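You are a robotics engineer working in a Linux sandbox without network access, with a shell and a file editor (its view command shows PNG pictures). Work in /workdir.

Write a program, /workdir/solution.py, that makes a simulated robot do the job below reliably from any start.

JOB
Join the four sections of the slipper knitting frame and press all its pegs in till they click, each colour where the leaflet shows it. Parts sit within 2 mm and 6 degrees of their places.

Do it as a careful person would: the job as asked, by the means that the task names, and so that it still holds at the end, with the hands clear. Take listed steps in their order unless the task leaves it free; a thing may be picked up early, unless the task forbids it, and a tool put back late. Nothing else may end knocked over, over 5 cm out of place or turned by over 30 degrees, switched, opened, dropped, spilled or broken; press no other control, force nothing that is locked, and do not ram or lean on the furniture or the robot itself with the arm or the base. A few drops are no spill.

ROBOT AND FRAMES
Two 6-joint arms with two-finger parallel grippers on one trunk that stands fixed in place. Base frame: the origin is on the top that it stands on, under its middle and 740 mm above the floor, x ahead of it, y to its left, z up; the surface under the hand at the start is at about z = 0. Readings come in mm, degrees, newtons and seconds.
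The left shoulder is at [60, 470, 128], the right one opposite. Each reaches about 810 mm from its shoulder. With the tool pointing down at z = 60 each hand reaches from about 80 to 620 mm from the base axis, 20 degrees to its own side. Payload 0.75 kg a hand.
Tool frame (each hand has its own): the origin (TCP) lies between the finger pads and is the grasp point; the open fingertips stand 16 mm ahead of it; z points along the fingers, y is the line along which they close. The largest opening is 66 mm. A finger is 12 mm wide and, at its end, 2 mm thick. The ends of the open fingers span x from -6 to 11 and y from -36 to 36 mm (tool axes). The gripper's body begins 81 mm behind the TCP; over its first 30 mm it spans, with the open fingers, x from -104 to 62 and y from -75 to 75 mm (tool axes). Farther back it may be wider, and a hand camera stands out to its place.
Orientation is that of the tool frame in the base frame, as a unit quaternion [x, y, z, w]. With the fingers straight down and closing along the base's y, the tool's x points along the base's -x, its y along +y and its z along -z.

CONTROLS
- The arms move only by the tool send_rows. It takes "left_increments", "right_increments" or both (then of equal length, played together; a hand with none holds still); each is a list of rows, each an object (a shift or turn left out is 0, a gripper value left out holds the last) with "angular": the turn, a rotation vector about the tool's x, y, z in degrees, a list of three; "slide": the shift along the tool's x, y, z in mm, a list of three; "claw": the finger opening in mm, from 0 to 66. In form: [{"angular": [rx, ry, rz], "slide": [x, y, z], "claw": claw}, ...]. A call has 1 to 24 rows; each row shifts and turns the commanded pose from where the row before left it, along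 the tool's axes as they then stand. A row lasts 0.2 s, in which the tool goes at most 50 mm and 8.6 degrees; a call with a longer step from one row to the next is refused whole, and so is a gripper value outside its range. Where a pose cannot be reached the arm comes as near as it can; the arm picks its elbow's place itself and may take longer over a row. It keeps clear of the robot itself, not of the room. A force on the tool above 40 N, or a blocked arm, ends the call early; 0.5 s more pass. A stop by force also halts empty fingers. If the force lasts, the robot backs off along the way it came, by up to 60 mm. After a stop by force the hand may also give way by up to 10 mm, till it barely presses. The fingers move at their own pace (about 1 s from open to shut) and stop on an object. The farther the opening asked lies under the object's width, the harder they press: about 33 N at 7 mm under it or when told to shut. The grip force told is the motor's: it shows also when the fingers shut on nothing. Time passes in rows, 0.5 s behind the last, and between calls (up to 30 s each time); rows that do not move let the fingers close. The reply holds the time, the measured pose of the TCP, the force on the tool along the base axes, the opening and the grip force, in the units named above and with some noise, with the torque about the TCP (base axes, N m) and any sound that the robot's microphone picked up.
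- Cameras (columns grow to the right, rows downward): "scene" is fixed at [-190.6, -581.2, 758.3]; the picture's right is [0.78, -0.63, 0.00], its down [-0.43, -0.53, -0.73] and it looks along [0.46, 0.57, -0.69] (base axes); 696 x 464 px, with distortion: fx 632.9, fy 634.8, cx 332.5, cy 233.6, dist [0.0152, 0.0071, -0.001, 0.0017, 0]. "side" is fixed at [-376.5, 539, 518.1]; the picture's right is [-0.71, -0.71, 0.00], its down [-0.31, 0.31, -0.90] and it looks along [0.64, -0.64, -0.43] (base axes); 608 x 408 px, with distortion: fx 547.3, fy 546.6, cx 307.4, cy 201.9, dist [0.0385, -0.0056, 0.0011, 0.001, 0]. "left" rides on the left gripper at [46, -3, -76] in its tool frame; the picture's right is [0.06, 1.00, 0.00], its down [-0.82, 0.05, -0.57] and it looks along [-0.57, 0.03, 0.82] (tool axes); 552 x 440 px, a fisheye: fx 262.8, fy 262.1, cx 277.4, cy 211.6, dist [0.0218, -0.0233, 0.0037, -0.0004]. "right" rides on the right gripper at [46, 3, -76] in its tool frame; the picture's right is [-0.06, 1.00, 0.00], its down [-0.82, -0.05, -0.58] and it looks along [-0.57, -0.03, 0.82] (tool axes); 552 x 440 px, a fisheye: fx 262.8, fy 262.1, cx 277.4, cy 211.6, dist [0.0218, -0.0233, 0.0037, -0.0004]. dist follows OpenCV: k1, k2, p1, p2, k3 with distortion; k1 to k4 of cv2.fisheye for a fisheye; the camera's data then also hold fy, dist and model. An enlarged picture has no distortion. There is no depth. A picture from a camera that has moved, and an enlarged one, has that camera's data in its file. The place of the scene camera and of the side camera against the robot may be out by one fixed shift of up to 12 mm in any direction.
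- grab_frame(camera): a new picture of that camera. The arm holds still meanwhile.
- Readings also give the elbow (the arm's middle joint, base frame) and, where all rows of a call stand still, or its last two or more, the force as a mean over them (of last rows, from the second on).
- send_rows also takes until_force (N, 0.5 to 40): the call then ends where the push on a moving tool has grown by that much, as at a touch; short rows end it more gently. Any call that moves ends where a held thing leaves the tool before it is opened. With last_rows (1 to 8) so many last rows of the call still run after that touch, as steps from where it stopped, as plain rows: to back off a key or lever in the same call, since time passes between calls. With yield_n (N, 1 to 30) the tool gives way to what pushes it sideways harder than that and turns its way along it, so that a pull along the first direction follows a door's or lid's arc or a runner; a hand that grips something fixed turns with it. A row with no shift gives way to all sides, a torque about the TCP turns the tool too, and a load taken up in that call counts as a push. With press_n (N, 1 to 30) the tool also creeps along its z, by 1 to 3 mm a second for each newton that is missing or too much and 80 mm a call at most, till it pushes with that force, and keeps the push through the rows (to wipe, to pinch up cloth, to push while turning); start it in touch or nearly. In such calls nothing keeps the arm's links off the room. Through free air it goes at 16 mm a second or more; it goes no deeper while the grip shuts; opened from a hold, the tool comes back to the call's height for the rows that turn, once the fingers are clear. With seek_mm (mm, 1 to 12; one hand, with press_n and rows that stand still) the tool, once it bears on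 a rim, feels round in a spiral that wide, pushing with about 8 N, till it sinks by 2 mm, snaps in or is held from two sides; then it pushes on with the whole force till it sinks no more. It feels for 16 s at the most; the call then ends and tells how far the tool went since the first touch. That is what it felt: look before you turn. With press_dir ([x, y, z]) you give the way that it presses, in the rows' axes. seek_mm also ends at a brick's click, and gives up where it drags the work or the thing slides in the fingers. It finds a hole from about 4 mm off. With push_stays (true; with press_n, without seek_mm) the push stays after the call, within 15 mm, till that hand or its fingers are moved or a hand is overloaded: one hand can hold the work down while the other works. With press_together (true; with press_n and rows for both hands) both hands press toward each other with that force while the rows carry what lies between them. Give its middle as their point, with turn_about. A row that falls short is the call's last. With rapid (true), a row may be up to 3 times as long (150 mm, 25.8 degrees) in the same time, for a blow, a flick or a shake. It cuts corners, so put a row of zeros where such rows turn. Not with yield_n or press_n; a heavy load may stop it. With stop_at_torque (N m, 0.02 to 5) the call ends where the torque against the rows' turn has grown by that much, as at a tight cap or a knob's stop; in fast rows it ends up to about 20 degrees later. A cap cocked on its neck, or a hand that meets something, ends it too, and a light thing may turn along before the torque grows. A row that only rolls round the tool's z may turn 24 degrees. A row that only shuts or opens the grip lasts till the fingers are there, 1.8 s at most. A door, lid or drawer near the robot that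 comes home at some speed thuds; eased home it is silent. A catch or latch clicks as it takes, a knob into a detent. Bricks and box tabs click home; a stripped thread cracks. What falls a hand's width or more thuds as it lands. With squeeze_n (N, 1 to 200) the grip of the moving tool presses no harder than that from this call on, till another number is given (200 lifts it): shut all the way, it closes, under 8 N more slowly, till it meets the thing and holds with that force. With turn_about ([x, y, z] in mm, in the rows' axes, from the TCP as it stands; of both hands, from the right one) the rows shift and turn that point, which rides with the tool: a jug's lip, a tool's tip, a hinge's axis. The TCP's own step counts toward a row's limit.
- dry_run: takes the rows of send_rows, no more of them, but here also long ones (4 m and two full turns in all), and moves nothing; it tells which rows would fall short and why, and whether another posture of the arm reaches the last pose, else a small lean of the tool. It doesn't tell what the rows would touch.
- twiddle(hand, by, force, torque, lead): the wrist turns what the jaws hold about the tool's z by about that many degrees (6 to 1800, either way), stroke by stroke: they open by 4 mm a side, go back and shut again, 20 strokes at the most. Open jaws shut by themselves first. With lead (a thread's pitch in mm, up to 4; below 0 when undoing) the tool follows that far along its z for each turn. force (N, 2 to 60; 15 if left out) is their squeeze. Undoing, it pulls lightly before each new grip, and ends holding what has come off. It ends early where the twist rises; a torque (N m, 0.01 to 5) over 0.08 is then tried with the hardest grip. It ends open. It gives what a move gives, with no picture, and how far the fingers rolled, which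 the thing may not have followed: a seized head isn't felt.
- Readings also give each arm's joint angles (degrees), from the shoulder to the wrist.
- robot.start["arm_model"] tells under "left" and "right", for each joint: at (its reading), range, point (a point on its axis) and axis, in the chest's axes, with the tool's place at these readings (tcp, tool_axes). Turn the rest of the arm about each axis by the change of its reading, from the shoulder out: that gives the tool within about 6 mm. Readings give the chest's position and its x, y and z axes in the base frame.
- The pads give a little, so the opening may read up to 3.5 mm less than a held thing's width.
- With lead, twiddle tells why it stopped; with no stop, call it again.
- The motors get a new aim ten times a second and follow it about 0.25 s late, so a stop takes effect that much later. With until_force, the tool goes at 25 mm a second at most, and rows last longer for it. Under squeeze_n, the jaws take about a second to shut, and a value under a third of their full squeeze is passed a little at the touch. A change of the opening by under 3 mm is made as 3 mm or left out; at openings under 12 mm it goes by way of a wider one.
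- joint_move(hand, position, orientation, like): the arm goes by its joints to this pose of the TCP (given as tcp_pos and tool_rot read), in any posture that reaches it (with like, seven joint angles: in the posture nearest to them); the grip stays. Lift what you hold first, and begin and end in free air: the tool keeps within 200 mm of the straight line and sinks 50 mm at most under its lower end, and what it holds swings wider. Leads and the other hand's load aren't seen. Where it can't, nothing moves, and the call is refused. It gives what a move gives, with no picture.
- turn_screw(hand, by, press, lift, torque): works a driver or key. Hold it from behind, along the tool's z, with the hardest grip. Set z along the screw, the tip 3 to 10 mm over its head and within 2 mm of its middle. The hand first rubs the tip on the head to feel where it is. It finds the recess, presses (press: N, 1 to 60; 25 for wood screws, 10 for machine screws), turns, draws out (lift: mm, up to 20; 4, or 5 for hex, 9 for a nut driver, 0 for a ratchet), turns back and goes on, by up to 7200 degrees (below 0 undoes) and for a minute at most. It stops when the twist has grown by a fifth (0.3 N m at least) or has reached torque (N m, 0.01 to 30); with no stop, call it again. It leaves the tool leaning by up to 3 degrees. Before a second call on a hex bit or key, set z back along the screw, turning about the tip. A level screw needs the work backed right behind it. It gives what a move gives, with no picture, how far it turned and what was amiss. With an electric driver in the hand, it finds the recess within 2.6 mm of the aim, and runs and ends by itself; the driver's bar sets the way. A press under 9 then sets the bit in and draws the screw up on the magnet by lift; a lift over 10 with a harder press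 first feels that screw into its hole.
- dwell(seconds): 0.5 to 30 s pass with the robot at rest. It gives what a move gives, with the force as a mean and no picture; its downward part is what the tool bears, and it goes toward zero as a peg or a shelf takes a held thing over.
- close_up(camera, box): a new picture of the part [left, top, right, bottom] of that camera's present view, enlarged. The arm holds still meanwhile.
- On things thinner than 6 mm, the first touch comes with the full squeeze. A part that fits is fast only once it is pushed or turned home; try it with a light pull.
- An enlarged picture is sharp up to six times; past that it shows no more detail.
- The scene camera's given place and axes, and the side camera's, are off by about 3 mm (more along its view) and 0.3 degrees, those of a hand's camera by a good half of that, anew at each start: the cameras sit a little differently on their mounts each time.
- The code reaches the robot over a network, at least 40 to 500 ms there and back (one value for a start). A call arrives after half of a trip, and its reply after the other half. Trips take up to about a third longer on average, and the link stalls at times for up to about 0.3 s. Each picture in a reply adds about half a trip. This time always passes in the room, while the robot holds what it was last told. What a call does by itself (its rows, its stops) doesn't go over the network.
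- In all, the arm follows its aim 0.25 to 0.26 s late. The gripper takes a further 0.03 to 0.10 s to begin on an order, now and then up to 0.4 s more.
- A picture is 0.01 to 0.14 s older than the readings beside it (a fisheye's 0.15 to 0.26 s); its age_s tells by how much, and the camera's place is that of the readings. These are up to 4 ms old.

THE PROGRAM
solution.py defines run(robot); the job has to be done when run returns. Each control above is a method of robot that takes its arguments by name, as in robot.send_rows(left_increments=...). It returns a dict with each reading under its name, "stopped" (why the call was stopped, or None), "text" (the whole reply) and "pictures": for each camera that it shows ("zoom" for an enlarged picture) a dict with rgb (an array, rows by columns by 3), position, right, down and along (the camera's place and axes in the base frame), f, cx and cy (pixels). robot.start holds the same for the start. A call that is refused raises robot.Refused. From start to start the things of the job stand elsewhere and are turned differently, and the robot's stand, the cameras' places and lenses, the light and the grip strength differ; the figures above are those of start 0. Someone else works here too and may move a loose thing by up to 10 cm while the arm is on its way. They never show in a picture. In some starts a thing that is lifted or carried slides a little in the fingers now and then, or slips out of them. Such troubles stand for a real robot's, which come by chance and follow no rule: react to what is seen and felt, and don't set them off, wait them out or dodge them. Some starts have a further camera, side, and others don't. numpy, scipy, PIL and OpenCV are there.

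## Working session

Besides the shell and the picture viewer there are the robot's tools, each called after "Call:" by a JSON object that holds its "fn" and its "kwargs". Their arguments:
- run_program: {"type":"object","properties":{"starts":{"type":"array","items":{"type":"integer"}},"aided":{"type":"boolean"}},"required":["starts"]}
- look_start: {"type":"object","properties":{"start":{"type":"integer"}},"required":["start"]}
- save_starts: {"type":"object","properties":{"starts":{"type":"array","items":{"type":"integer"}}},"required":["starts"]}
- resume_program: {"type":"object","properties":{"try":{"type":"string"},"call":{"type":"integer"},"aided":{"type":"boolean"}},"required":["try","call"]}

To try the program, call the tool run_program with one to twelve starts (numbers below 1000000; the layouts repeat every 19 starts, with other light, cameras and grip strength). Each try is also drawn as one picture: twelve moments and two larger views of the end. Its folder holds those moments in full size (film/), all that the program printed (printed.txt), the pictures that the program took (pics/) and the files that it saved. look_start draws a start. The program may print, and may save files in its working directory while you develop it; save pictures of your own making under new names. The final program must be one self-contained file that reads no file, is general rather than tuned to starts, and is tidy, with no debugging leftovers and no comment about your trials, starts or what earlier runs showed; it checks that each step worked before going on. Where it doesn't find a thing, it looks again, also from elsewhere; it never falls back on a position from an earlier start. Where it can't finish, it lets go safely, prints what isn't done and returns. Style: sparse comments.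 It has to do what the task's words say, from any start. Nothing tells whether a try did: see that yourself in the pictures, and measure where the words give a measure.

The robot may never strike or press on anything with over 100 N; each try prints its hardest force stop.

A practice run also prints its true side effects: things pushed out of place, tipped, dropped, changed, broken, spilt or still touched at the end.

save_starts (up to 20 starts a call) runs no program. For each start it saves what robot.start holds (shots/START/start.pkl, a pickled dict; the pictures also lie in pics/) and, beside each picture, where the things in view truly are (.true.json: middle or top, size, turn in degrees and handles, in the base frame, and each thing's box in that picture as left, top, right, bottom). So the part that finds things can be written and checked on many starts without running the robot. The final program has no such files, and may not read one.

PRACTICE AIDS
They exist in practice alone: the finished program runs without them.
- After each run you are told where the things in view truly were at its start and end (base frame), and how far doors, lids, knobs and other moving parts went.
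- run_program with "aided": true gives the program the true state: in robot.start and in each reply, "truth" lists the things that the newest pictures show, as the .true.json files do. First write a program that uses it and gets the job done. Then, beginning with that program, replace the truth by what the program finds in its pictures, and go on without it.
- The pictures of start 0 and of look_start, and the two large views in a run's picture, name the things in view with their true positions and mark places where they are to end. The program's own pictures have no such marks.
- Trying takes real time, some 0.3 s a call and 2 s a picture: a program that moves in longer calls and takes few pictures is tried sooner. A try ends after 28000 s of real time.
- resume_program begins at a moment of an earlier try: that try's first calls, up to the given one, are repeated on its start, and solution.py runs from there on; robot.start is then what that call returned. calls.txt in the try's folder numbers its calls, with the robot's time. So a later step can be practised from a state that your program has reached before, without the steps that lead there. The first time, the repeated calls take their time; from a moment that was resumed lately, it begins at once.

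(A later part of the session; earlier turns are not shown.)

Call:
{"fn": "run_program", "kwargs": {"starts": [16]}}

```text
start 16: the program ran to its end; ended at 48 s after 63 calls; force stops 0; side effects: none; picture: runs/003_start16/film.png
truly, at the start (base frame, mm): lugged frame end middle [148.0, -267.0, 15.0], turned 138.0 degrees; plain frame end middle [184.0, 221.0, 17.0], turned -125.0 degrees; straight frame section middle [186.0, 55.0, 17.0], turned 18.0 degrees; straight frame section middle [258.0, -318.0, 17.0], turned 93.0 degrees; orange frame peg middle [295.0, 233.0, 14.0], turned -164.0 degrees; white frame peg middle [390.0, -33.0, 14.0], turned 111.0 degrees; white frame peg middle [380.0, -123.0, 14.0], turned 95.0 degrees; orange frame peg middle [293.0, -173.0, 14.0], turned 109.0 degrees; white frame peg middle [344.0, 343.0, 6.0], turned -71.0 degrees; white frame peg middle [335.0, -31.0, 14.0], turned 149.0 degrees; orange frame peg middle [389.0, 110.0, 14.0], turned -99.0 degrees; white frame peg middle [167.0, 115.0, 13.0], turned 79.0 degrees; white frame peg middle [302.0, 158.0, 14.0], turned -130.0 degrees; orange frame peg middle [391.0, -397.0, 6.0], turned 174.0 degrees; white frame peg middle [243.0, -233.0, 14.0], turned 164.0 degrees; white frame peg middle [435.0, -193.0, 6.0], turned -66.0 degrees
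truly, at the end (base frame, mm): lugged frame end middle [148.0, -267.0, 15.0], turned 138.0 degrees; plain frame end middle [184.0, 221.0, 17.0], turned -125.0 degrees; straight frame section middle [186.0, 55.0, 17.0], turned 18.0 degrees; straight frame section middle [258.0, -318.0, 17.0], turned 93.0 degrees; orange frame peg middle [295.0, 233.0, 14.0], turned -164.0 degrees; white frame peg middle [390.0, -33.0, 14.0], turned 111.0 degrees; white frame peg middle [380.0, -123.0, 14.0], turned 95.0 degrees; orange frame peg middle [293.0, -173.0, 14.0], turned 109.0 degrees; white frame peg middle [344.0, 343.0, 6.0], turned -71.0 degrees; white frame peg middle [335.0, -31.0, 14.0], turned 149.0 degrees; orange frame peg middle [389.0, 110.0, 14.0], turned -99.0 degrees; white frame peg middle [167.0, 115.0, 13.0], turned 79.0 degrees; white frame peg middle [302.0, 158.0, 14.0], turned -130.0 degrees; orange frame peg middle [391.0, -397.0, 6.0], turned 174.0 degrees; white frame peg middle [243.0, -233.0, 14.0], turned 164.0 degrees; white frame peg middle [435.0, -193.0, 6.0], turned -66.0 degrees
ax2 1 t 34.5 [256.6, -184.1, 184.5] [-0.001, 1.0, -0.01, -0.008] [1.2, 3.6, 1.7] [55.5, -0.8, 0.0, 99.3, 0.1, 83.0, 55.3] 66.0 None [] 20.5
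ax2 1 t 35.3 [256.3, -184.3, 184.0] [-0.001, 1.0, -0.01, -0.008] [0.8, 3.8, 1.7] [55.5, -0.8, 0.0, 99.5, 0.1, 82.9, 55.3] 66.0 None [] 21.0
ax2 1 t 36.1 [256.7, -183.9, 183.7] [-0.001, 1.0, -0.01, -0.007] [0.9, 2.6, 0.8] [55.4, -0.8, 0.0, 99.5, 0.1, 82.6, 55.3] 66.0 None [] 21.5
ax2 1 t 36.9 [256.5, -184.2, 183.0] [0.0, 1.0, -0.01, -0.007] [1.5, 3.6, 0.8] [55.4, -0.8, 0.0, 99.7, 0.1, 82.5, 55.3] 66.0 None [] 22.0
ax2 1 t 37.7 [256.5, -184.4, 182.2] [0.0, 1.0, -0.01, -0.008] [1.9, 2.9, 1.2] [55.4, -0.8, 0.0, 99.9, 0.1, 82.4, 55.3] 66.0 None [] 22.5
ax2 -1 t 38.5 [256.5, -184.6, 181.7] [0.0, 1.0, -0.01, -0.008] [1.9, 2.9, 1.3] [55.4, -0.8, 0.0, 100.0, 0.1, 82.3, 55.3] 66.0 None [] 22.9
ax2 -1 t 39.3 [255.9, -185.4, 181.5] [0.0, 1.0, -0.011, -0.009] [1.0, 2.2, -0.2] [55.4, -0.8, 0.0, 100.0, 0.1, 82.5, 55.3] 66.0 None [] 23.4
ax2 -1 t 40.1 [255.9, -185.5, 181.6] [0.0, 1.0, -0.011, -0.009] [1.3, 1.4, -0.8] [55.4, -0.8, 0.0, 100.0, 0.1, 82.5, 55.3] 66.0 None [] 24.0
ax2 -1 t 40.9 [255.4, -186.1, 181.5] [0.0, 1.0, -0.013, -0.01] [0.1, 0.9, -1.8] [55.4, -0.8, 0.0, 100.0, 0.1, 82.8, 55.3] 66.0 None [] 24.5
ax2 -1 t 41.7 [255.5, -186.1, 181.6] [0.0, 1.0, -0.013, -0.01] [0.3, 0.3, -0.6] [55.4, -0.9, 0.0, 100.0, 0.1, 82.8, 55.3] 66.0 None [] 25.0
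ax2 -1 t 42.5 [254.9, -186.9, 182.1] [0.0, 1.0, -0.015, -0.011] [0.1, -0.2, -2.6] [55.4, -0.9, 0.0, 99.9, 0.1, 83.1, 55.3] 66.0 None [] 25.5
ax2 -1 t 43.3 [254.9, -186.9, 182.3] [0.0, 1.0, -0.015, -0.011] [-0.3, 0.5, -1.9] [55.4, -0.9, 0.0, 99.9, 0.1, 83.1, 55.3] 66.0 None [] 25.9
ax2 -1 t 44.1 [255.0, -187.0, 183.5] [0.0, 1.0, -0.016, -0.011] [-0.8, -1.5, -3.0] [55.4, -0.9, 0.0, 99.7, 0.1, 83.4, 55.3] 66.0 None [] 26.4
{'position': array([ 210.5, -182.4,  261.1]), 'right': array([ 0.0599,  0.9977, -0.0323]), 'down': array([ 0.8296, -0.0318,  0.5574]), 'along': array([ 0.5551, -0.0602, -0.8296]), 'f': 656.4, 'cx': 280.0, 'cy': 338.6, 'age_s': 0.173, 'rgb': (552, 552, 3)}
claw t 46.0 [254.9, -186.7, 184.0] [0.0, 1.0, -0.015, -0.011] [0.3, 1.2, -1.4] [55.4, -0.9, 0.0, 99.6, 0.2, 83.4, 55.3] 12.4 None [] 28.8
claw t 47.3 [254.8, -186.6, 184.3] [0.0, 1.0, -0.014, -0.011] [0.2, 1.5, -1.8] [55.4, -0.9, 0.0, 99.6, 0.2, 83.5, 55.3] 0.0 None [] 30.8
right hand would fall short: row 1 (row 1: the arm is stretched; short by 174.0 mm and 0.0 degrees; no clear posture reaches the last pose from here)
```

```bash
cd /workdir; head -62 runs/003_start16/printed.txt | cut -c1-190 | sed 's/66.0 None \[\]//'; ls runs/003_start16/pics; python3 -c "
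import cv2,glob,numpy as np
f=sorted(glob.glob('runs/003_start16/pics/*.png'))[4:];print(f)
ims=[cv2.imread(x) for x in f]
def pad(i):
    o=np.zeros((552,552,3),np.uint8);o[:min(552,i.shape[0]),:min(552,i.shape[1])]=i[:552,:552];return o
ims=[pad(i) for i in ims]
cv2.imwrite('v/a.png',np.vstack([np.hstack(ims[0:6:2]),np.hstack(ims[1:6:2])]))
"
```

```text
/workdir/runs/003_start16 True 2
start t 0.0 [337.6, -425.5, 270.6] [0.0, 1.0, -0.002, -0.009] [0.4, 0.0, 0.0] [9.2, -13.6, 0.0, 96.6, 0.0, 98.2, 9.1] 66.0 None ['scene', 'right', 'left', 'side'] 0.0
zero t 0.8 [337.6, -425.2, 270.6] [0.0, 1.0, -0.001, -0.009] [0.6, 0.1, 0.8] [9.2, -13.6, 0.0, 96.6, 0.1, 98.2, 9.1]  0.4
t: 0.8
left_tcp_pos: [395.6, 468.9, 262.9]
left_tool_rot: [-0.001, 1.0, 0.002, -0.01]
left_contact_force: [-1.5, 0.5, -0.9]
left_mean force: [1.29, -0.45, 0.86]
left_wrist_torque: [0.01, -0.04, 0.02]
left_opening: 66.0
left_gripper_force: 0.0
left_joint angles: [0.3, -3.4, 0.0, 87.4, -0.2, 97.2, 0.3]
left_elbow: [101.2, 470.0, 431.1]
right_tcp_pos: [337.6, -425.2, 270.6]
right_tool_rot: [0.0, 1.0, -0.001, -0.009]
right_contact_force: [0.6, 0.1, 0.8]
right_mean force: [0.19, 0.29, 0.32]
right_wrist_torque: [-0.05, 0.04, 0.02]
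right_opening: 66.0
right_gripper_force: 0.1
right_joint angles: [9.2, -13.6, 0.0, 96.6, 0.1, 98.2, 9.1]
right_elbow: [47.1, -472.0, 434.0]
right joints allow a turn about the tool's z of: [160.0, -180.0]
chest position: [0.0, 0.0, 128.1]
chest axes: [[1.0, 0.0, 0.0], [0.0, 1.0, 0.0], [0.0, 0.0, 1.0]]
dict_keys(['stopped', 'text', 't', 'left_tcp_pos', 'left_tool_rot', 'left_contact_force', 'left_mean force', 'left_wrist_torque', 'left_opening', 'left_gripper_force', 'left_joint angles', '
zero t 1.6 [337.6, -425.2, 270.6] [0.0, 1.0, -0.001, -0.009] [-0.1, 0.1, -0.3] [9.2, -13.6, 0.0, 96.6, 0.1, 98.2, 9.1]  0.9
move t 3.8 [255.6, -190.5, 189.3] [-0.002, 1.0, -0.009, -0.008] [-1.4, -2.9, -1.4] [54.9, -2.1, 0.0, 100.0, 0.2, 83.5, 54.7]  2.0
dwell t 5.4 [255.9, -189.6, 189.4] [-0.001, 1.0, -0.008, -0.008] [-2.1, -2.7, -1.3] [54.9, -2.0, 0.0, 99.8, 0.2, 83.4, 54.7]  2.8
t: 5.4
left_tcp_pos: [395.7, 468.9, 263.1]
left_tool_rot: [-0.001, 1.0, 0.002, -0.011]
left_contact_force: [-0.8, 0.4, -1.1]
left_mean force: [-1.54, -0.2, -0.93]
left_wrist_torque: [-0.01, -0.04, 0.02]
left_opening: 66.0
left_gripper_force: 0.0
left_joint angles: [0.3, -3.4, 0.0, 87.4, -0.2, 97.3, 0.3]
left_elbow: [102.0, 470.1, 431.1]
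right_tcp_pos: [255.9, -189.6, 189.4]
right_tool_rot: [-0.001, 1.0, -0.008, -0.008]
right_contact_force: [-2.1, -2.7, -1.3]
right_mean force: [-1.94, -3.7, -1.68]
right_wrist_torque: [-0.05, 0.03, 0.04]
right_opening: 66.0
right_gripper_force: 0.1
right_joint angles: [54.9, -2.0, 0.0, 99.8, 0.2, 83.4, 54.7]
right_elbow: [88.0, -429.9, 430.0]
chest position: [0.0, 0.0, 128.1]
chest axes: [[1.0, 0.0, 0.0], [0.0, 1.0, 0.0], [0.0, 0.0, 1.0]]
ax0 1 t 6.2 [256.2, -189.3, 189.5] [0.0, 1.0, -0.007, -0.007] [-1.5, -2.3, -0.7] [54.9, -2.0, 0.0, 99.8, 0.2, 83.3, 54.9]  3.5
ax0 1 t 7.0 [255.2, -189.3, 189.0] [0.0, 1.0, -0.009, -0.007] [-1.2, -3.3, -1.4] [55.1, -2.0, 0.0, 99.8, 0.2, 83.5, 55.1]  3.9
ax0 1 t 7.8 [254.4, -188.6, 189.2] [0.0, 1.0, -0.009, -0.007] [-0.3, -1.5, -1.1] [55.3, -2.0, 0.0, 99.8, 0.1, 83.5, 55.2]  4.4
ax0 1 t 8.6 [253.3, -188.1, 189.4] [0.0, 1.0, -0.009, -0.007] [1.1, -0.6, -0.1] [55.5, -2.0, 0.0, 99.8, 0.1, 83.5, 55.4]  4.8
ax0 1 t 9.4 [252.4, -187.5, 189.3] [0.0, 1.0, -0.009, -0.007] [-1.1, -0.1, -0.2] [55.7, -2.0, 0.0, 99.8, 0.1, 83.5, 55.5]  5.3
ax0 1 t 10.2 [252.3, -187.4, 189.3] [0.0, 1.0, -0.009, -0.007] [1.1, 0.0, 0.5] [55.7, -2.0, 0.0, 99.8, 0.1, 83.5, 55.6]  5.7
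ax0 1 t 11.0 [251.1, -186.6, 189.3] [-0.001, 1.0, -0.009, -0.007] [0.5, -0.2, -0.1] [55.9, -2.0, 0.0, 99.8, 0.1, 83.5, 55.8]  6.2
ax0 1 t 11.8 [250.1, -186.0, 189.5] [-0.001, 1.0, -0.009, -0.007] [1.2, 1.1, 1.4] [56.1, -2.0, 0.0, 99.8, 0.1, 83.5, 56.0]  6.9
ax0 -1 t 12.6 [250.0, -185.9, 189.4] [-0.001, 1.0, -0.009, -0.007] [1.6, 1.3, 1.8] [56.1, -2.0, 0.0, 99.8, 0.1, 83.5, 56.0]  7.3
ax0 -1 t 13.4 [250.0, -186.0, 189.4] [-0.001, 1.0, -0.009, -0.007] [1.2, 1.0, 0.7] [56.1, -2.0, 0.0, 99.8, 0.1, 83.5, 56.0]  7.8
ax0 -1 t 14.2 [250.0, -185.9, 189.4] [-0.001, 1.0, -0.009, -0.007] [-0.6, -1.0, -0.9] [56.1, -2.0, 0.0, 99.8, 0.1, 83.5, 56.0]  8.3
ax0 -1 t 15.0 [250.0, -185.9, 189.4] [-0.001, 1.0, -0.009, -0.007] [-1.2, -0.9, 0.4] [56.1, -2.0, 0.0, 99.8, 0.1, 83.5, 56.0]  8.7
000_left.json
000_left.png
000_right.json
000_right.png
000_scene.json
000_scene.png
000_side.json
000_side.png
060_right.json
060_right.png
061_zoom.json
061_zoom.png
064_right.json
064_right.png
065_zoom.json
065_zoom.png
067_right.json
067_right.png
068_zoom.json
068_zoom.png
069_scene.json
069_scene.png
070_side.json
070_side.png
['runs/003_start16/pics/060_right.png', 'runs/003_start16/pics/061_zoom.png', 'runs/003_start16/pics/064_right.png', 'runs/003_start16/pics/065_zoom.png', 'runs/003_start16/pics/067_right.png', 'runs/003_start16/pics/068_zoom.png', 'runs/003_start16/pics/069_scene.png', 'runs/003_start16/pics/070_side.png']
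```

View /workdir/v/a.png

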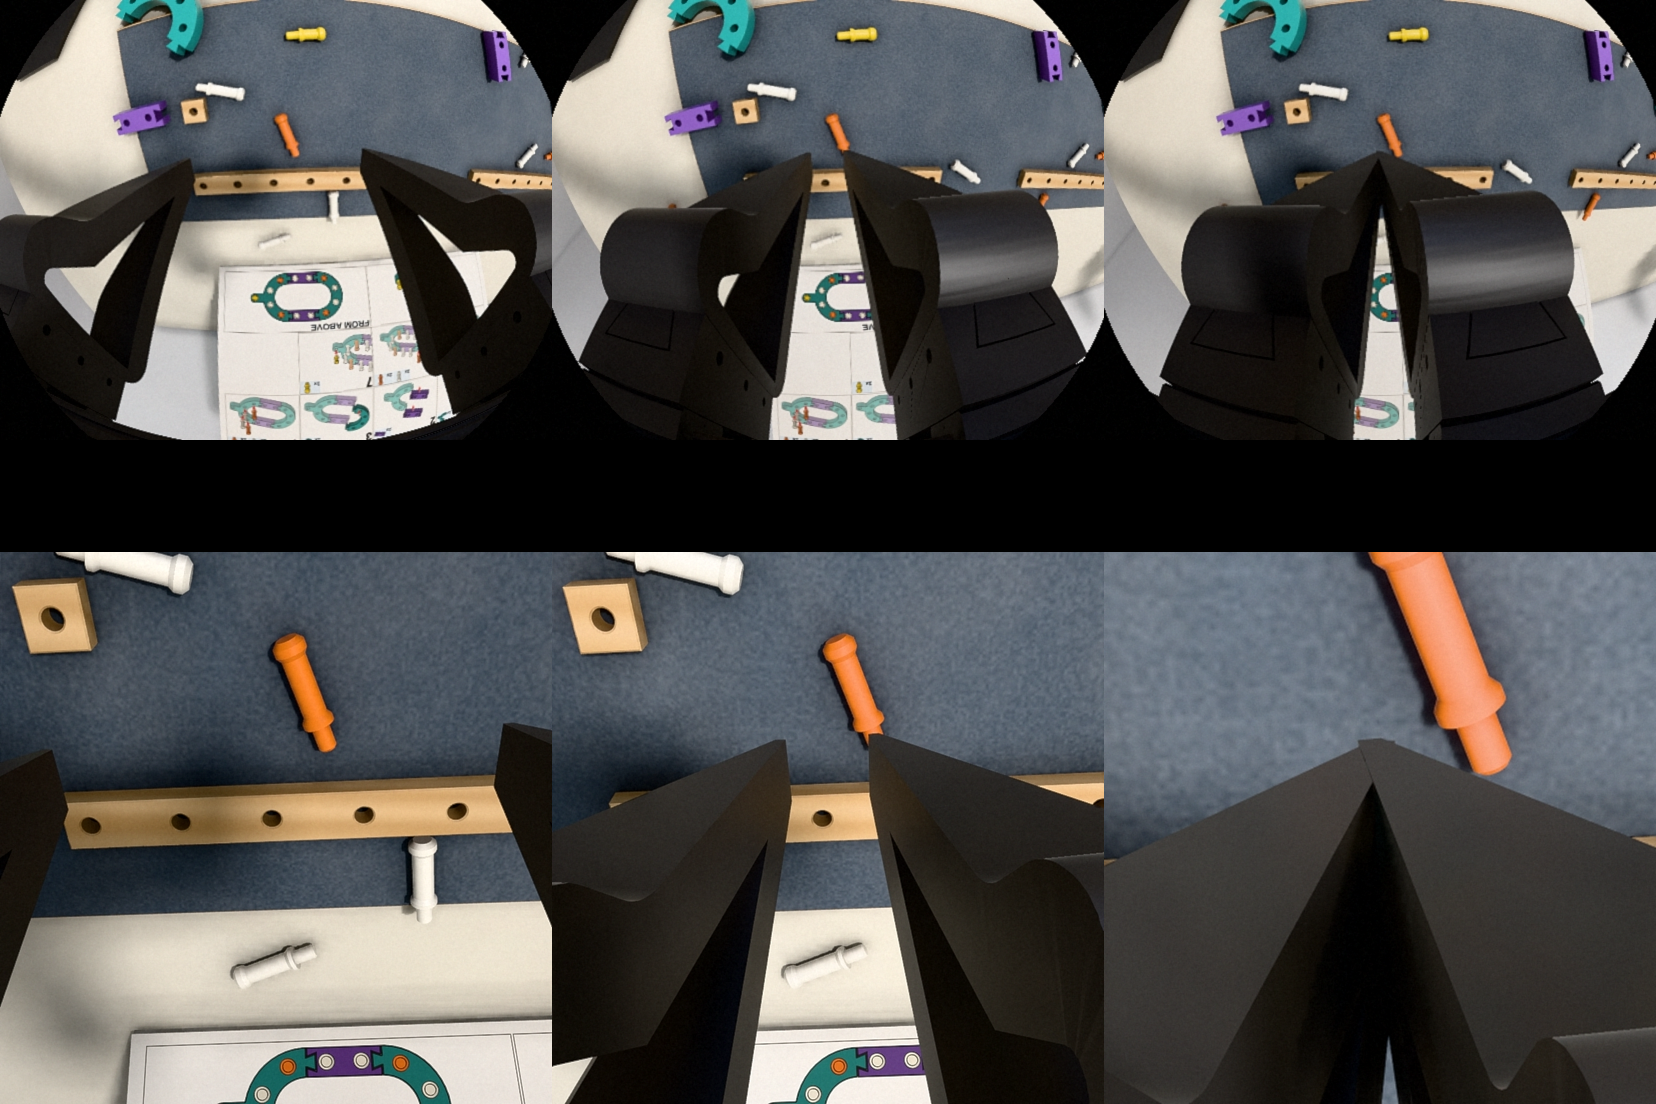

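```bash
cd /workdir; mkdir -p dev; cat > dev/lib0.py <<'EOF'
import numpy as np, pickle, time
from scipy.spatial.transform import Rotation as Rot
def rv(v): return Rot.from_rotvec(v).as_matrix()
def logR(R): return Rot.from_matrix(R).as_rotvec()
def T(R,p):
    M=np.eye(4);M[:3,:3]=R;M[:3,3]=p;return M
def down(yaw,tilt=0):
    # tilt>0: camera side goes up (tool points toward -facing direction)
    return rv([0,0,np.radians(yaw)])@np.diag([-1.,1,-1])@rv([0,np.radians(tilt),0])
J=[0,1,3,4,5,6]
class Kin:
    def __init__(s,m,chest=(0,0,128.)):
        s.q0=np.radians(np.array(m['at'])[J]); s.pt=np.array(m['point'])[J]+chest
        s.ax=np.array(m['axis'])[J]; s.ax/=np.linalg.norm(s.ax,axis=1)[:,None]
        R=Rot.from_matrix(np.array(m['tool_axes']).T).as_matrix()
        s.M=T(R,np.array(m['tcp'])+chest); s.lim=np.radians(np.array(m['range'])[J])
    def fk(s,q,jac=False):
        A=np.eye(4);ax=[];pt=[]
        for i in range(6):
            ax.append(A[:3,:3]@s.ax[i]);pt.append(A[:3,:3]@s.pt[i]+A[:3,3])
            R=rv(s.ax[i]*(q[i]-s.q0[i]));A=A@T(R,s.pt[i]-R@s.pt[i])
        A=A@s.M
        if not jac: return A
        ax=np.array(ax);pt=np.array(pt)
        return A,np.vstack([np.cross(ax,A[:3,3]-pt).T,ax.T])
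    def ik(s,M,q):
        q=q.copy()
        for _ in range(60):
            A,Jm=s.fk(q,True)
            e=np.r_[M[:3,3]-A[:3,3],200*logR(M[:3,:3]@A[:3,:3].T)]
            if np.abs(e).max()<1e-3: return q,True
            Jm[3:]*=200
            d=np.linalg.solve(Jm.T@Jm+np.eye(6)*4,Jm.T@e)
            q+=d*min(1,0.3/np.abs(d).max())
        return q,False
class Arm:
    def __init__(s,robot,side,log):
        s.robot=robot;s.side=side;s.kin=Kin(robot.start['arm_model'][side]) if 'arm_model' in robot.start else None;s.r=robot.start;s.log=log
        s.cmd=s.meas()
    def meas(s): return T(Rot.from_quat(s.r[s.side+'_tool_rot']).as_matrix(),s.r[s.side+'_tcp_pos'])
    def q(s): return np.radians(np.array(s.r[s.side+'_joint angles'])[J])
    def send(s,poses,claw=None,**kw):
        rows=[]
        for M in poses:
            D=np.linalg.inv(s.cmd)@M; s.cmd=M
            row={'slide':[float(x) for x in D[:3,3]],'angular':[float(x) for x in np.degrees(logR(D[:3,:3]))]}
            if claw is not None: row['claw']=claw
            rows.append(row)
        for i in range(0,len(rows),24):
            s.r=s.robot.send_rows(**{s.side+'_increments':rows[i:i+24]},**kw)
            if s.r['stopped']: print('STOP',s.r['stopped'])
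        s.log.append(dict(kind='move',side=s.side,cmd=s.cmd.copy(),r={k:v for k,v in s.r.items() if k!='pictures'}))
        return s.r
    def line(s,M,step=35,ang=8,A=None):
        A=s.cmd if A is None else A
        w=logR(A[:3,:3].T@M[:3,:3]);d=M[:3,3]-A[:3,3]
        n=max(1,int(np.ceil(max(np.linalg.norm(d)/step,np.degrees(np.linalg.norm(w))/ang))))
        return [T(A[:3,:3]@rv(w*k/n),A[:3,3]+d*k/n) for k in range(1,n+1)]
    def go(s,M,claw=None,step=35,ang=8,**kw): return s.send(s.line(M,step,ang),claw,**kw)
    def shot(s,box=None,cam=None,tag=''):
        cam=cam or s.side
        r=s.robot.grab_frame(camera=cam) if box is None else s.robot.close_up(camera=cam,box=[int(b) for b in box])
        p=r['pictures'][cam if box is None else 'zoom']
        s.log.append(dict(kind='pic',side=s.side,cam=cam,tag=tag,box=box,pic=p,cmd=s.cmd.copy(),r={k:v for k,v in s.r.items() if k!='pictures'},truth=r.get('truth')))
        return p
EOF
cat > solution.py <<'EOF'
import sys; sys.path.insert(0,'/workdir/dev')
from lib0 import *
def run(robot):
    log=[]; rng=np.random.default_rng(1)
    L=Arm(robot,'left',log);R=Arm(robot,'right',log)
    for A,O,sg in ((R,L,-1),(L,R,1)):
        O.go(T(down(0),[330,-sg*450,260]))
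        n=0
        while n<45:
            yaw=rng.uniform(-100,100)-sg*40; tilt=rng.choice([0,0,20,35,45,-20])
            p=np.array([rng.uniform(180,360),sg*rng.uniform(-50,330),rng.uniform(90,200)])
            M=T(down(yaw,tilt),p)
            q=A.q();ok=True
            for W in A.line(M):
                q,o=A.kin.ik(W,q)
                ok&=o and (q>A.kin.lim[:,0]+.1).all() and (q<A.kin.lim[:,1]-.1).all() and q[4]>0.3 and q[2]>0.5
                for c in ([-104,75,-81],[-104,-75,-81],[0,0,-230]):
                    w=W[:3,:3]@c+W[:3,3]; ok&= w[0]<450+0.4*w[2] and w[2]>50 and (w[0]>90 or abs(w[1])>150)
                if not ok: break
            if not ok: continue
            n+=1
            A.go(M); A.send([M]); A.shot()
    pickle.dump(dict(log=log,start=robot.start),open('log.pkl','wb'))
EOF
```

```text
(no output)
```

Call:
{"fn": "run_program", "kwargs": {"starts": [16]}}

```text
start 16: the program ran to its end; ended at 338 s after 272 calls; force stops 0; side effects: none; picture: runs/004_start16/film.png
truly, at the start (base frame, mm): lugged frame end middle [148.0, -267.0, 15.0], turned 138.0 degrees; plain frame end middle [184.0, 221.0, 17.0], turned -125.0 degrees; straight frame section middle [186.0, 55.0, 17.0], turned 18.0 degrees; straight frame section middle [258.0, -318.0, 17.0], turned 93.0 degrees; orange frame peg middle [295.0, 233.0, 14.0], turned -164.0 degrees; white frame peg middle [390.0, -33.0, 14.0], turned 111.0 degrees; white frame peg middle [380.0, -123.0, 14.0], turned 95.0 degrees; orange frame peg middle [293.0, -173.0, 14.0], turned 109.0 degrees; white frame peg middle [344.0, 343.0, 6.0], turned -71.0 degrees; white frame peg middle [335.0, -31.0, 14.0], turned 149.0 degrees; orange frame peg middle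 [389.0, 110.0, 14.0], turned -99.0 degrees; white frame peg middle [167.0, 115.0, 13.0], turned 79.0 degrees; white frame peg middle [302.0, 158.0, 14.0], turned -130.0 degrees; orange frame peg middle [391.0, -397.0, 6.0], turned 174.0 degrees; white frame peg middle [243.0, -233.0, 14.0], turned 164.0 degrees; white frame peg middle [435.0, -193.0, 6.0], turned -66.0 degrees
truly, at the end (base frame, mm): lugged frame end middle [148.0, -267.0, 15.0], turned 138.0 degrees; plain frame end middle [184.0, 221.0, 17.0], turned -125.0 degrees; straight frame section middle [186.0, 55.0, 17.0], turned 18.0 degrees; straight frame section middle [258.0, -318.0, 17.0], turned 93.0 degrees; orange frame peg middle [295.0, 233.0, 14.0], turned -164.0 degrees; white frame peg middle [390.0, -33.0, 14.0], turned 111.0 degrees; white frame peg middle [380.0, -123.0, 14.0], turned 95.0 degrees; orange frame peg middle [293.0, -173.0, 14.0], turned 109.0 degrees; white frame peg middle [344.0, 343.0, 6.0], turned -71.0 degrees; white frame peg middle [335.0, -31.0, 14.0], turned 149.0 degrees; orange frame peg middle [389.0, 110.0, 14.0], turned -99.0 degrees; white frame peg middle [167.0, 115.0, 13.0], turned 79.0 degrees; white frame peg middle [302.0, 158.0, 14.0], turned -130.0 degrees; orange frame peg middle [391.0, -397.0, 6.0], turned 174.0 degrees; white frame peg middle [243.0, -233.0, 14.0], turned 164.0 degrees; white frame peg middle [435.0, -193.0, 6.0], turned -66.0 degrees
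```

```bash
cd /workdir; cat > dev/a1.py <<'EOF'
import sys; sys.path.insert(0,'/workdir/dev')
from lib0 import *
import cv2
np.set_printoptions(precision=2,suppress=True,linewidth=200)
D=pickle.load(open('runs/004_start16/log.pkl','rb'))
kin={s:Kin(D['start']['arm_model'][s]) for s in ('left','right')}
P=[e for e in D['log'] if e['kind']=='pic']
for e in P[::5]:
    s=e['side'];r=e['r'] if s+'_tcp_pos' in e['r'] else last
    last=r
for i,e in enumerate(D['log']):
    if e['kind']=='pic':
        e['r']=D['log'][i-1]['r']
for e in P[::4]:
    s=e['side'];r=e['r']
    q=np.radians(np.array(r[s+'_joint angles'])[J]);M=T(Rot.from_quat(r[s+'_tool_rot']).as_matrix(),r[s+'_tcp_pos'])
    F=kin[s].fk(q); qc,_=kin[s].ik(e['cmd'],q); qm,_=kin[s].ik(M,q)
    p=e['pic'];C=T(np.array([p['right'],p['down'],p['along']]).T,p['position']);X=np.linalg.inv(M)@C
    print(s[0],'fk-read',F[:3,3]-M[:3,3],np.degrees(logR(F[:3,:3]@M[:3,:3].T)),'cmd-read',e['cmd'][:3,3]-M[:3,3],'dq',np.degrees(qc-qm),'X',X[:3,3],np.degrees(logR(X[:3,:3])))
ims=[e['pic']['rgb'][:,:,::-1] for e in P[::8]]
cv2.imwrite('v/a.png',cv2.resize(np.vstack([np.hstack(ims[i*4:i*4+4]) for i in range(3)]),None,fx=.7,fy=.7,interpolation=cv2.INTER_AREA))
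print(P[0]['r'].keys())
EOF
python3 dev/a1.py
```

```text
r fk-read [ 0.09 -0.08 -0.03] [-0.03 -0.01  0.07] cmd-read [-0.85 -0.19 -2.4 ] dq [-0.08  0.69  0.07  0.23  0.14 -0.89] X [ 46.82   2.14 -76.38] [-26.83 -28.43  90.26]
r fk-read [-0.3   0.15 -0.37] [-0.04  0.03  0.09] cmd-read [-0.   -1.92  3.13] dq [-0.49 -0.85  0.5   0.54 -0.41 -0.97] X [ 46.76   2.93 -76.4 ] [-26.92 -28.48  90.24]
r fk-read [-0.25  0.1  -0.37] [ 0.   -0.06  0.06] cmd-read [-0.67  4.01 10.13] dq [-0.08  0.36 -2.64  0.77  1.   -0.37] X [ 46.33   2.22 -76.44] [-26.91 -28.57  90.25]
r fk-read [-0.33  0.16  0.02] [-0.04  0.01  0.14] cmd-read [-2.4   0.32  2.2 ] dq [-0.14 -0.82  0.69  0.67 -0.23 -0.17] X [ 46.62   2.7  -76.57] [-26.8  -28.54  90.23]
r fk-read [ 0.34 -0.08 -0.07] [ 0.   -0.03 -0.09] cmd-read [-0.48  4.81  1.89] dq [ 0.23 -0.   -0.77  0.22 -0.19 -0.17] X [ 46.84   2.62 -76.08] [-26.92 -28.45  90.31]
r fk-read [-0.15 -0.04  0.27] [-0.04 -0.03 -0.01] cmd-read [-2.7   1.61  2.05] dq [ 0.31 -0.79  0.52  0.37 -0.79 -0.26] X [ 47.     2.35 -76.26] [-26.88 -28.49  90.24]
r fk-read [-0.2  -0.33 -0.11] [-0.11  0.05 -0.05] cmd-read [-4.4  -0.73  0.32] dq [ 0.09 -1.11  1.05  0.78 -0.68 -0.02] X [ 46.33   2.13 -76.48] [-26.75 -28.53  90.33]
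r fk-read [ 0.19  0.08 -0.1 ] [-0.06 -0.11 -0.02] cmd-read [-0.56 -2.31 -2.7 ] dq [-0.62  0.28  0.45  0.15 -0.06 -0.39] X [ 46.46   3.04 -76.91] [-26.96 -28.53  90.29]
r fk-read [-0.22 -0.09  0.13] [ 0.03 -0.02  0.01] cmd-read [-1.43  2.05  1.78] dq [ 0.27 -0.47  0.34  0.14 -0.78 -0.23] X [ 46.12   2.53 -76.82] [-26.87 -28.51  90.28]
r fk-read [ 0.2  -0.16 -0.62] [-0.02  0.02 -0.02] cmd-read [-0.16  4.42  5.43] dq [-0.05 -0.2  -0.47  0.72 -0.54 -0.34] X [ 46.61   2.16 -76.69] [-26.88 -28.55  90.28]
r fk-read [-0.4  -0.04 -0.49] [-0.05 -0.01  0.06] cmd-read [-1.38 -3.07  2.05] dq [-0.34 -1.58  1.74  0.43 -1.6  -0.81] X [ 47.07   2.57 -76.56] [-26.79 -28.56  90.23]
r fk-read [-0.35  0.2   0.02] [0.04 0.1  0.1 ] cmd-read [2.97 1.22 0.96] dq [-0.37 -0.1  -0.07  0.45 -0.78  0.04] X [ 45.72   2.84 -76.86] [-26.76 -28.5   90.26]
l fk-read [0.18 0.06 0.1 ] [ 0.06 -0.07 -0.03] cmd-read [ 2.14 -3.52  4.58] dq [-0.16  0.46 -1.54  0.5   0.75 -0.61] X [ 46.47  -2.99 -76.47] [-28.07 -26.44  83.72]
l fk-read [ 0.42  0.33 -0.18] [ 0.05 -0.06  0.  ] cmd-read [-1.91 -3.19 15.64] dq [ 0.05 -1.57  0.03  0.91 -0.18  0.11] X [ 46.76  -2.37 -76.44] [-28.09 -26.48  83.68]
l fk-read [ 0.19 -0.32  0.21] [-0.04 -0.03  0.09] cmd-read [ 0.63 -2.73  5.76] dq [-0.3   0.06 -1.23  1.04  0.32  0.31] X [ 46.41  -2.9  -76.39] [-28.05 -26.4   83.58]
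l fk-read [-0.35  0.02  0.25] [ 0.04  0.08 -0.09] cmd-read [-1.94  1.01  1.57] dq [-0.28 -0.26  0.22  0.93  0.34 -0.51] X [ 46.57  -3.15 -76.37] [-28.04 -26.53  83.78]
l fk-read [-0.01 -0.23 -0.39] [-0.03  0.04 -0.04] cmd-read [-4.56  0.76  1.97] dq [-0.17 -0.75  0.72  0.71  0.3  -0.2 ] X [ 46.58  -2.78 -76.26] [-28.01 -26.44  83.77]
l fk-read [ 0.23 -0.08  0.15] [ 0.05  0.12 -0.06] cmd-read [-3.92 -0.93 12.69] dq [ 0.03 -1.05 -0.64  1.1   0.71  0.61] X [ 46.53  -3.   -76.35] [-28.08 -26.28  83.73]
l fk-read [-0.11 -0.39 -0.09] [-0.01 -0.07 -0.15] cmd-read [-2.2   0.54  6.88] dq [ 0.04 -1.29  0.07  0.5  -0.02 -0.81] X [ 46.27  -3.06 -76.59] [-28.19 -26.4   83.74]
l fk-read [-0.02 -0.07  0.18] [-0.    0.06  0.05] cmd-read [-1.07  1.65  8.99] dq [-0.51 -0.87 -0.61  0.96  1.05 -0.66] X [ 46.68  -2.9  -76.82] [-27.99 -26.46  83.69]
l fk-read [-0.15  0.15  0.15] [-0.01  0.13  0.08] cmd-read [-4.19 -5.06  6.58] dq [ 0.58 -0.41 -0.96  1.09  0.96 -0.11] X [ 46.34  -2.99 -76.2 ] [-28.05 -26.57  83.58]
l fk-read [ 0.29  0.26 -0.06] [ 0.04 -0.04  0.09] cmd-read [-5.03 -4.57  7.68] dq [ 0.28  0.09 -1.86  1.17  0.99  0.37] X [ 46.62  -2.81 -76.42] [-28.08 -26.48  83.68]
l fk-read [0.14 0.08 0.35] [-0.04 -0.04  0.08] cmd-read [-0.06 -1.08  7.7 ] dq [-0.4  -0.69 -0.71  0.74  1.16 -0.04] X [ 45.96  -2.92 -76.45] [-28.14 -26.49  83.65]
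dict_keys(['stopped', 'text', 't', 'left_tcp_pos', 'left_tool_rot', 'left_contact_force', 'left_mean force', 'left_wrist_torque', 'left_opening', 'left_gripper_force', 'left_joint angles', 'left_elbow', 'right_tcp_pos', 'right_tool_rot', 'right_contact_force', 'right_mean force', 'right_wrist_torque', 'right_opening', 'right_gripper_force', 'right_joint angles', 'right_elbow', "right joints allow a turn about the tool's z of", 'chest position', 'chest axes'])
```

View /workdir/v/a.png

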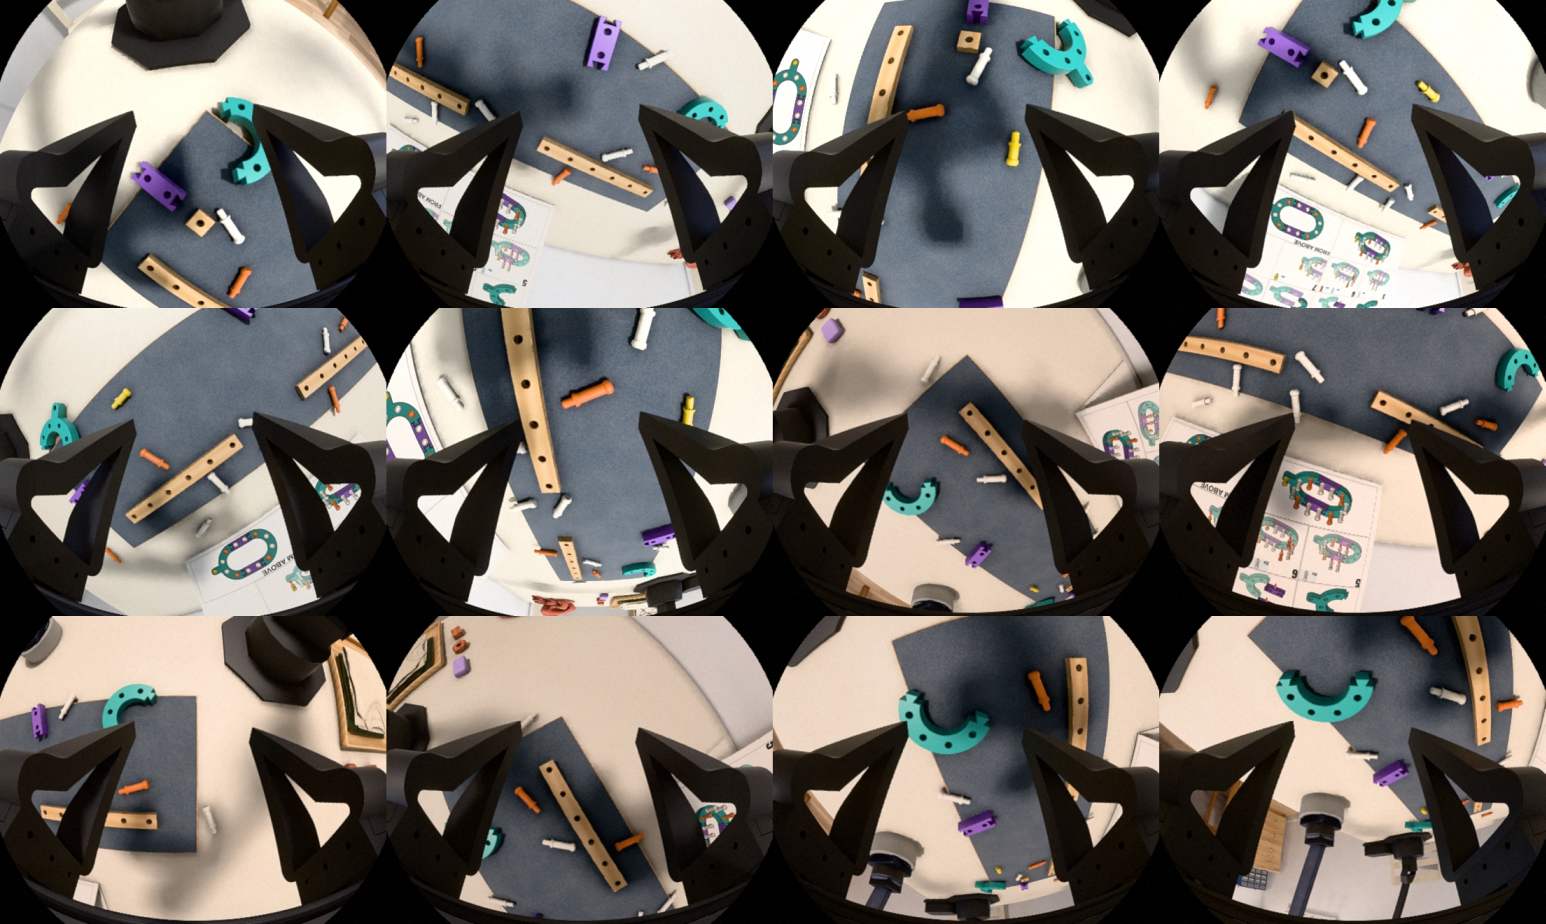

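```bash
cd /workdir; cat >> dev/lib0.py <<'EOF'
import cv2
def campose(p): 
    R=Rot.from_matrix(np.array([p['right'],p['down'],p['along']]).T).as_matrix()
    return T(R,p['position'])
def proj(p,X):
    X=np.asarray(X,float);x,y,z=X[...,0],X[...,1],X[...,2]
    m=p.get('model')
    if m=='fisheye':
        r=np.hypot(x,y)+1e-12;th=np.arctan2(r,z);k=p['dist'];t2=th*th
        d=th*(1+t2*(k[0]+t2*(k[1]+t2*(k[2]+t2*k[3]))))/r
        a,b=x*d,y*d
    else:
        a,b=x/z,y/z
        if m=='radial':
            k1,k2,p1,p2,k3=p['dist'];r2=a*a+b*b;g=1+r2*(k1+r2*(k2+r2*k3))
            a,b=a*g+2*p1*a*b+p2*(r2+2*a*a),b*g+p1*(r2+2*b*b)+2*p2*a*b
    return np.stack([p['f']*a+p['cx'],p.get('fy',p['f'])*b+p['cy']],-1)
def rays(p,uv):
    uv=np.asarray(uv,float);a=(uv[...,0]-p['cx'])/p['f'];b=(uv[...,1]-p['cy'])/p.get('fy',p['f'])
    m=p.get('model')
    if m=='fisheye':
        r=np.hypot(a,b)+1e-12;th=r.copy();k=p['dist']
        for _ in range(12):
            t2=th*th;th=np.minimum(r/(1+t2*(k[0]+t2*(k[1]+t2*(k[2]+t2*k[3])))),1.6)
        return np.stack([a/r*np.sin(th),b/r*np.sin(th),np.cos(th)],-1)
    if m=='radial':
        k1,k2,p1,p2,k3=p['dist'];a0,b0=a,b
        for _ in range(8):
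            r2=a*a+b*b;g=1+r2*(k1+r2*(k2+r2*k3))
            a,b=(a0-2*p1*a*b-p2*(r2+2*a*a))/g,(b0-p1*(r2+2*b*b)-2*p2*a*b)/g
    v=np.stack([a,b,np.ones_like(a)],-1);return v/np.linalg.norm(v,axis=-1,keepdims=True)
def load(run):
    import glob
    D=pickle.load(open(glob.glob(f'/workdir/runs/{run:03d}_*/log.pkl')[0],'rb'));last=D['start']
    for e in D['log']:
        if e['kind']=='pic': e['r']=last
        elif 'r' in e: last=e['r']
    return D
EOF
cat > dev/ba.py <<'EOF'
import sys; sys.path.insert(0,'/workdir/dev')
from lib0 import *
from scipy.optimize import least_squares
import scipy.sparse as sp, scipy.sparse.linalg as spl
np.set_printoptions(precision=2,suppress=True,linewidth=200)
run=int(sys.argv[1]); D=load(run)
P=[e for e in D['log'] if e['kind']=='pic' and e['box'] is None]
masks={}
for s in ('left','right'):
    g=np.array([e['pic']['rgb'].max(2) for e in P if e['side']==s]); m=(np.percentile(g,90,axis=0)>110).astype(np.uint8)
    masks[s]=cv2.erode(m,np.ones((9,9)))
S=1.5;X0,Y0=0,-500
gx,gy=np.meshgrid(X0+np.arange(0,int(650*S))/S,Y0+np.arange(0,int(1000*S))/S)
G=np.stack([gx,gy,gx*0+8],-1)
sift=cv2.SIFT_create(contrastThreshold=0.012)
def feats(e,C):
    p=e['pic'];Xc=(G-C[:3,3])@C[:3,:3];uv=proj(p,Xc).astype(np.float32)
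    im=cv2.remap(cv2.cvtColor(p['rgb'],cv2.COLOR_RGB2GRAY),uv[...,0],uv[...,1],cv2.INTER_CUBIC)
    im=(255*(im/255.)**0.6).astype(np.uint8)
    d=np.linalg.norm(Xc,axis=-1)
    m=cv2.remap(masks[e['side']],uv[...,0],uv[...,1],cv2.INTER_NEAREST)*((C[2,3]/d>0.45)&(Xc[...,2]>0.3*d))
    kp=sift.detect(im,m.astype(np.uint8)); kp={(round(k.pt[0],1),round(k.pt[1],1)):k for k in kp if k.size>3}.values()
    kp=sorted(kp,key=lambda k:-k.response)[:700]
    for k in kp:k.angle=0
    kp,de=sift.compute(im,kp)
    xy=np.array([k.pt for k in kp])/S+[X0,Y0]
    uv=proj(p,(np.c_[xy,np.full(len(xy),8)]-C[:3,3])@C[:3,:3])
    return xy,rays(p,uv),de
C=[campose(e['pic']) for e in P]
for rnd,(rad,thr) in enumerate(((45,2.5),(8,2))):
    F=[feats(e,c) for e,c in zip(P,C)]
    off=np.cumsum([0]+[len(f[0]) for f in F]);par=list(range(off[-1]));mem={}
    def find(a):
        while par[a]!=a: par[a]=par[par[a]];a=par[a]
        return a
    cam=np.repeat(np.arange(len(P)),np.diff(off))
    for i in range(len(P)):
        for j in range(i):
            a,b=F[i],F[j];dd=np.linalg.norm(a[0][:,None]-b[0][None],axis=-1)
            ds=np.sqrt(np.maximum((a[2]**2).sum(1)[:,None]+(b[2]**2).sum(1)[None]-2*a[2]@b[2].T,0));ds[dd>rad]=500
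            k=ds.argmin(1);s2=np.partition(ds,1,axis=1);ok=(s2[:,0]<0.7*s2[:,1])&(s2[:,0]<200)
            ia=np.where(ok)[0];ib=k[ok]
            if len(ia)<12: continue
            H,inl=cv2.findHomography(a[0][ia],b[0][ib],cv2.RANSAC,thr)
            if H is None or inl.sum()<12: continue
            for u,v in zip(ia[inl[:,0]>0]+off[i],ib[inl[:,0]>0]+off[j]):
                u,v=find(u),find(v)
                if u==v: continue
                mu,mv=mem.get(u,{cam[u]}),mem.get(v,{cam[v]})
                if mu&mv: continue
                par[u]=v;mem[v]=mu|mv
    root=np.array([find(a) for a in range(off[-1])]);cnt=np.bincount(root,minlength=off[-1]);use=cnt[root]>=4
    _,pid=np.unique(root[use],return_inverse=True);cid=cam[use];ray=np.vstack([f[1] for f in F])[use];xy=np.vstack([f[0] for f in F])[use]
    n=pid.max()+1;X=np.c_[np.bincount(pid,xy[:,0]),np.bincount(pid,xy[:,1]),8.*np.bincount(pid)]/np.bincount(pid)[:,None]
    print('pts',n,'obs',len(pid),'min per cam',np.sort(np.bincount(cid,minlength=len(P)))[:8])
    e1=np.cross(ray,[0,1,0.]);e1/=np.linalg.norm(e1,axis=1)[:,None];E=np.stack([e1,np.cross(ray,e1)],1)
    C0=[campose(e['pic']) for e in P];C=np.array(C);N=len(P)
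    for it in range(30):
        Rc=C[cid,:3,:3];Xc=np.einsum('nji,nj->ni',Rc,X[pid]-C[cid,:3,3]);d=np.linalg.norm(Xc,axis=1)
        r=np.einsum('nkj,nj->nk',E,Xc)/d[:,None]*263
        sc=max(0.4,5*0.7**it);w=1/np.sqrt(1+(r**2).sum(1)/sc**2)
        A=E/d[:,None,None]*263*w[:,None,None];JX=np.einsum('nkj,nij->nki',A,Rc);Jr=np.cross(A,Xc[:,None,:])
        rows=np.repeat(np.arange(2*len(pid)),9);cols=np.repeat(np.c_[cid[:,None]*6+np.arange(6),6*N+pid[:,None]*3+np.arange(3)][:,None,:],2,1).ravel()
        Jm=sp.csr_matrix((np.concatenate([-JX,Jr,JX],2).ravel(),(rows,cols)),shape=(2*len(pid),6*N+3*n))
        pw=np.r_[np.tile([1e-4]*3+[1e-1]*3,N),np.tile([1e-7,1e-7,1e-4],n)]
        pr=np.r_[np.concatenate([np.r_[c[:3,3]-c0[:3,3],logR(c0[:3,:3].T@c[:3,:3])] for c,c0 in zip(C,C0)]),((X-8)*[0,0,1]).ravel()]
        dx=-spl.spsolve((Jm.T@Jm+sp.diags(pw+1e-6)).tocsc(),Jm.T@(r*w[:,None]).ravel()+pw*pr)
        for k in range(N): C[k,:3,3]+=dx[6*k:6*k+3];C[k,:3,:3]=C[k,:3,:3]@rv(dx[6*k+3:6*k+6])
        X+=dx[6*N:].reshape(-1,3)
    print('median res',np.median(np.linalg.norm(r,axis=1)))
pickle.dump(dict(C=C,X=X,n=np.bincount(cid,minlength=N),cnt=np.bincount(pid)),open(f'dev/ba{run}.pkl','wb'))
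for k in range(0,N,4): print(P[k]['side'][0],np.sum(cid==k),C[k][:3,3]-C0[k][:3,3],np.degrees(logR(C[k][:3,:3]@C0[k][:3,:3].T)))
EOF
time python3 dev/ba.py 4
```

```text
pts 992 obs 8847 min per cam [ 0  6 12 12 18 32 35 38]
median res 2.562440212274027
pts 805 obs 7453 min per cam [ 0  0  0  7 11 22 28 29]
median res 0.5102635695735819
r 32 [ 21.62 152.52 -99.96] [0.87 4.36 1.39]
r 59 [ -64.09  134.48 -112.74] [0.86 4.41 1.33]
r 138 [  36.23  -10.16 -103.16] [1.77 5.04 1.13]
r 22 [  7.78 136.73 -84.41] [0.1  4.31 0.34]
r 76 [  9.45  80.48 -92.32] [1.83 5.37 2.2 ]
r 121 [   6.12   59.47 -103.07] [1.77 5.08 1.78]
r 112 [  33.04  140.03 -102.11] [1.2  4.49 1.47]
r 58 [  -5.65  164.45 -103.22] [-0.9   4.65  0.36]
r 154 [  -1.92   44.68 -127.58] [0.93 4.47 0.46]
r 43 [ 30.06  21.35 -67.25] [1.75 5.3  1.39]
r 54 [-20.93 116.56 -79.44] [1.21 4.54 1.6 ]
r 35 [-29.41 105.29 -98.67] [0.85 4.59 1.52]
l 66 [ -33.05 -143.48 -132.34] [ 0.69  5.62 -0.37]
l 68 [-11.74  17.49 -75.41] [ 0.4   5.2  -0.14]
l 118 [ -11.35   -2.83 -107.69] [0.41 5.37 0.08]
l 31 [-17.12 -71.76 -82.62] [ 0.07  5.99 -0.43]
l 42 [   6.76 -161.14 -124.09] [ 1.06  5.51 -0.25]
l 178 [  27.22  -28.7  -124.17] [0.44 5.29 0.08]
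l 47 [ -40.86 -112.69 -128.88] [ 0.65  5.76 -0.43]
l 131 [   3.27 -103.39 -118.12] [ 0.64  5.33 -0.14]
l 36 [  19.34 -153.27  -84.06] [ 0.11  5.3  -0.45]
l 143 [  44.52  -46.92 -114.49] [0.01 5.45 0.03]
l 49 [  -2.73 -155.77  -78.69] [ 0.51  5.34 -0.25]
real	3m5.582s
user	3m56.251s
sys	0m12.135s
```

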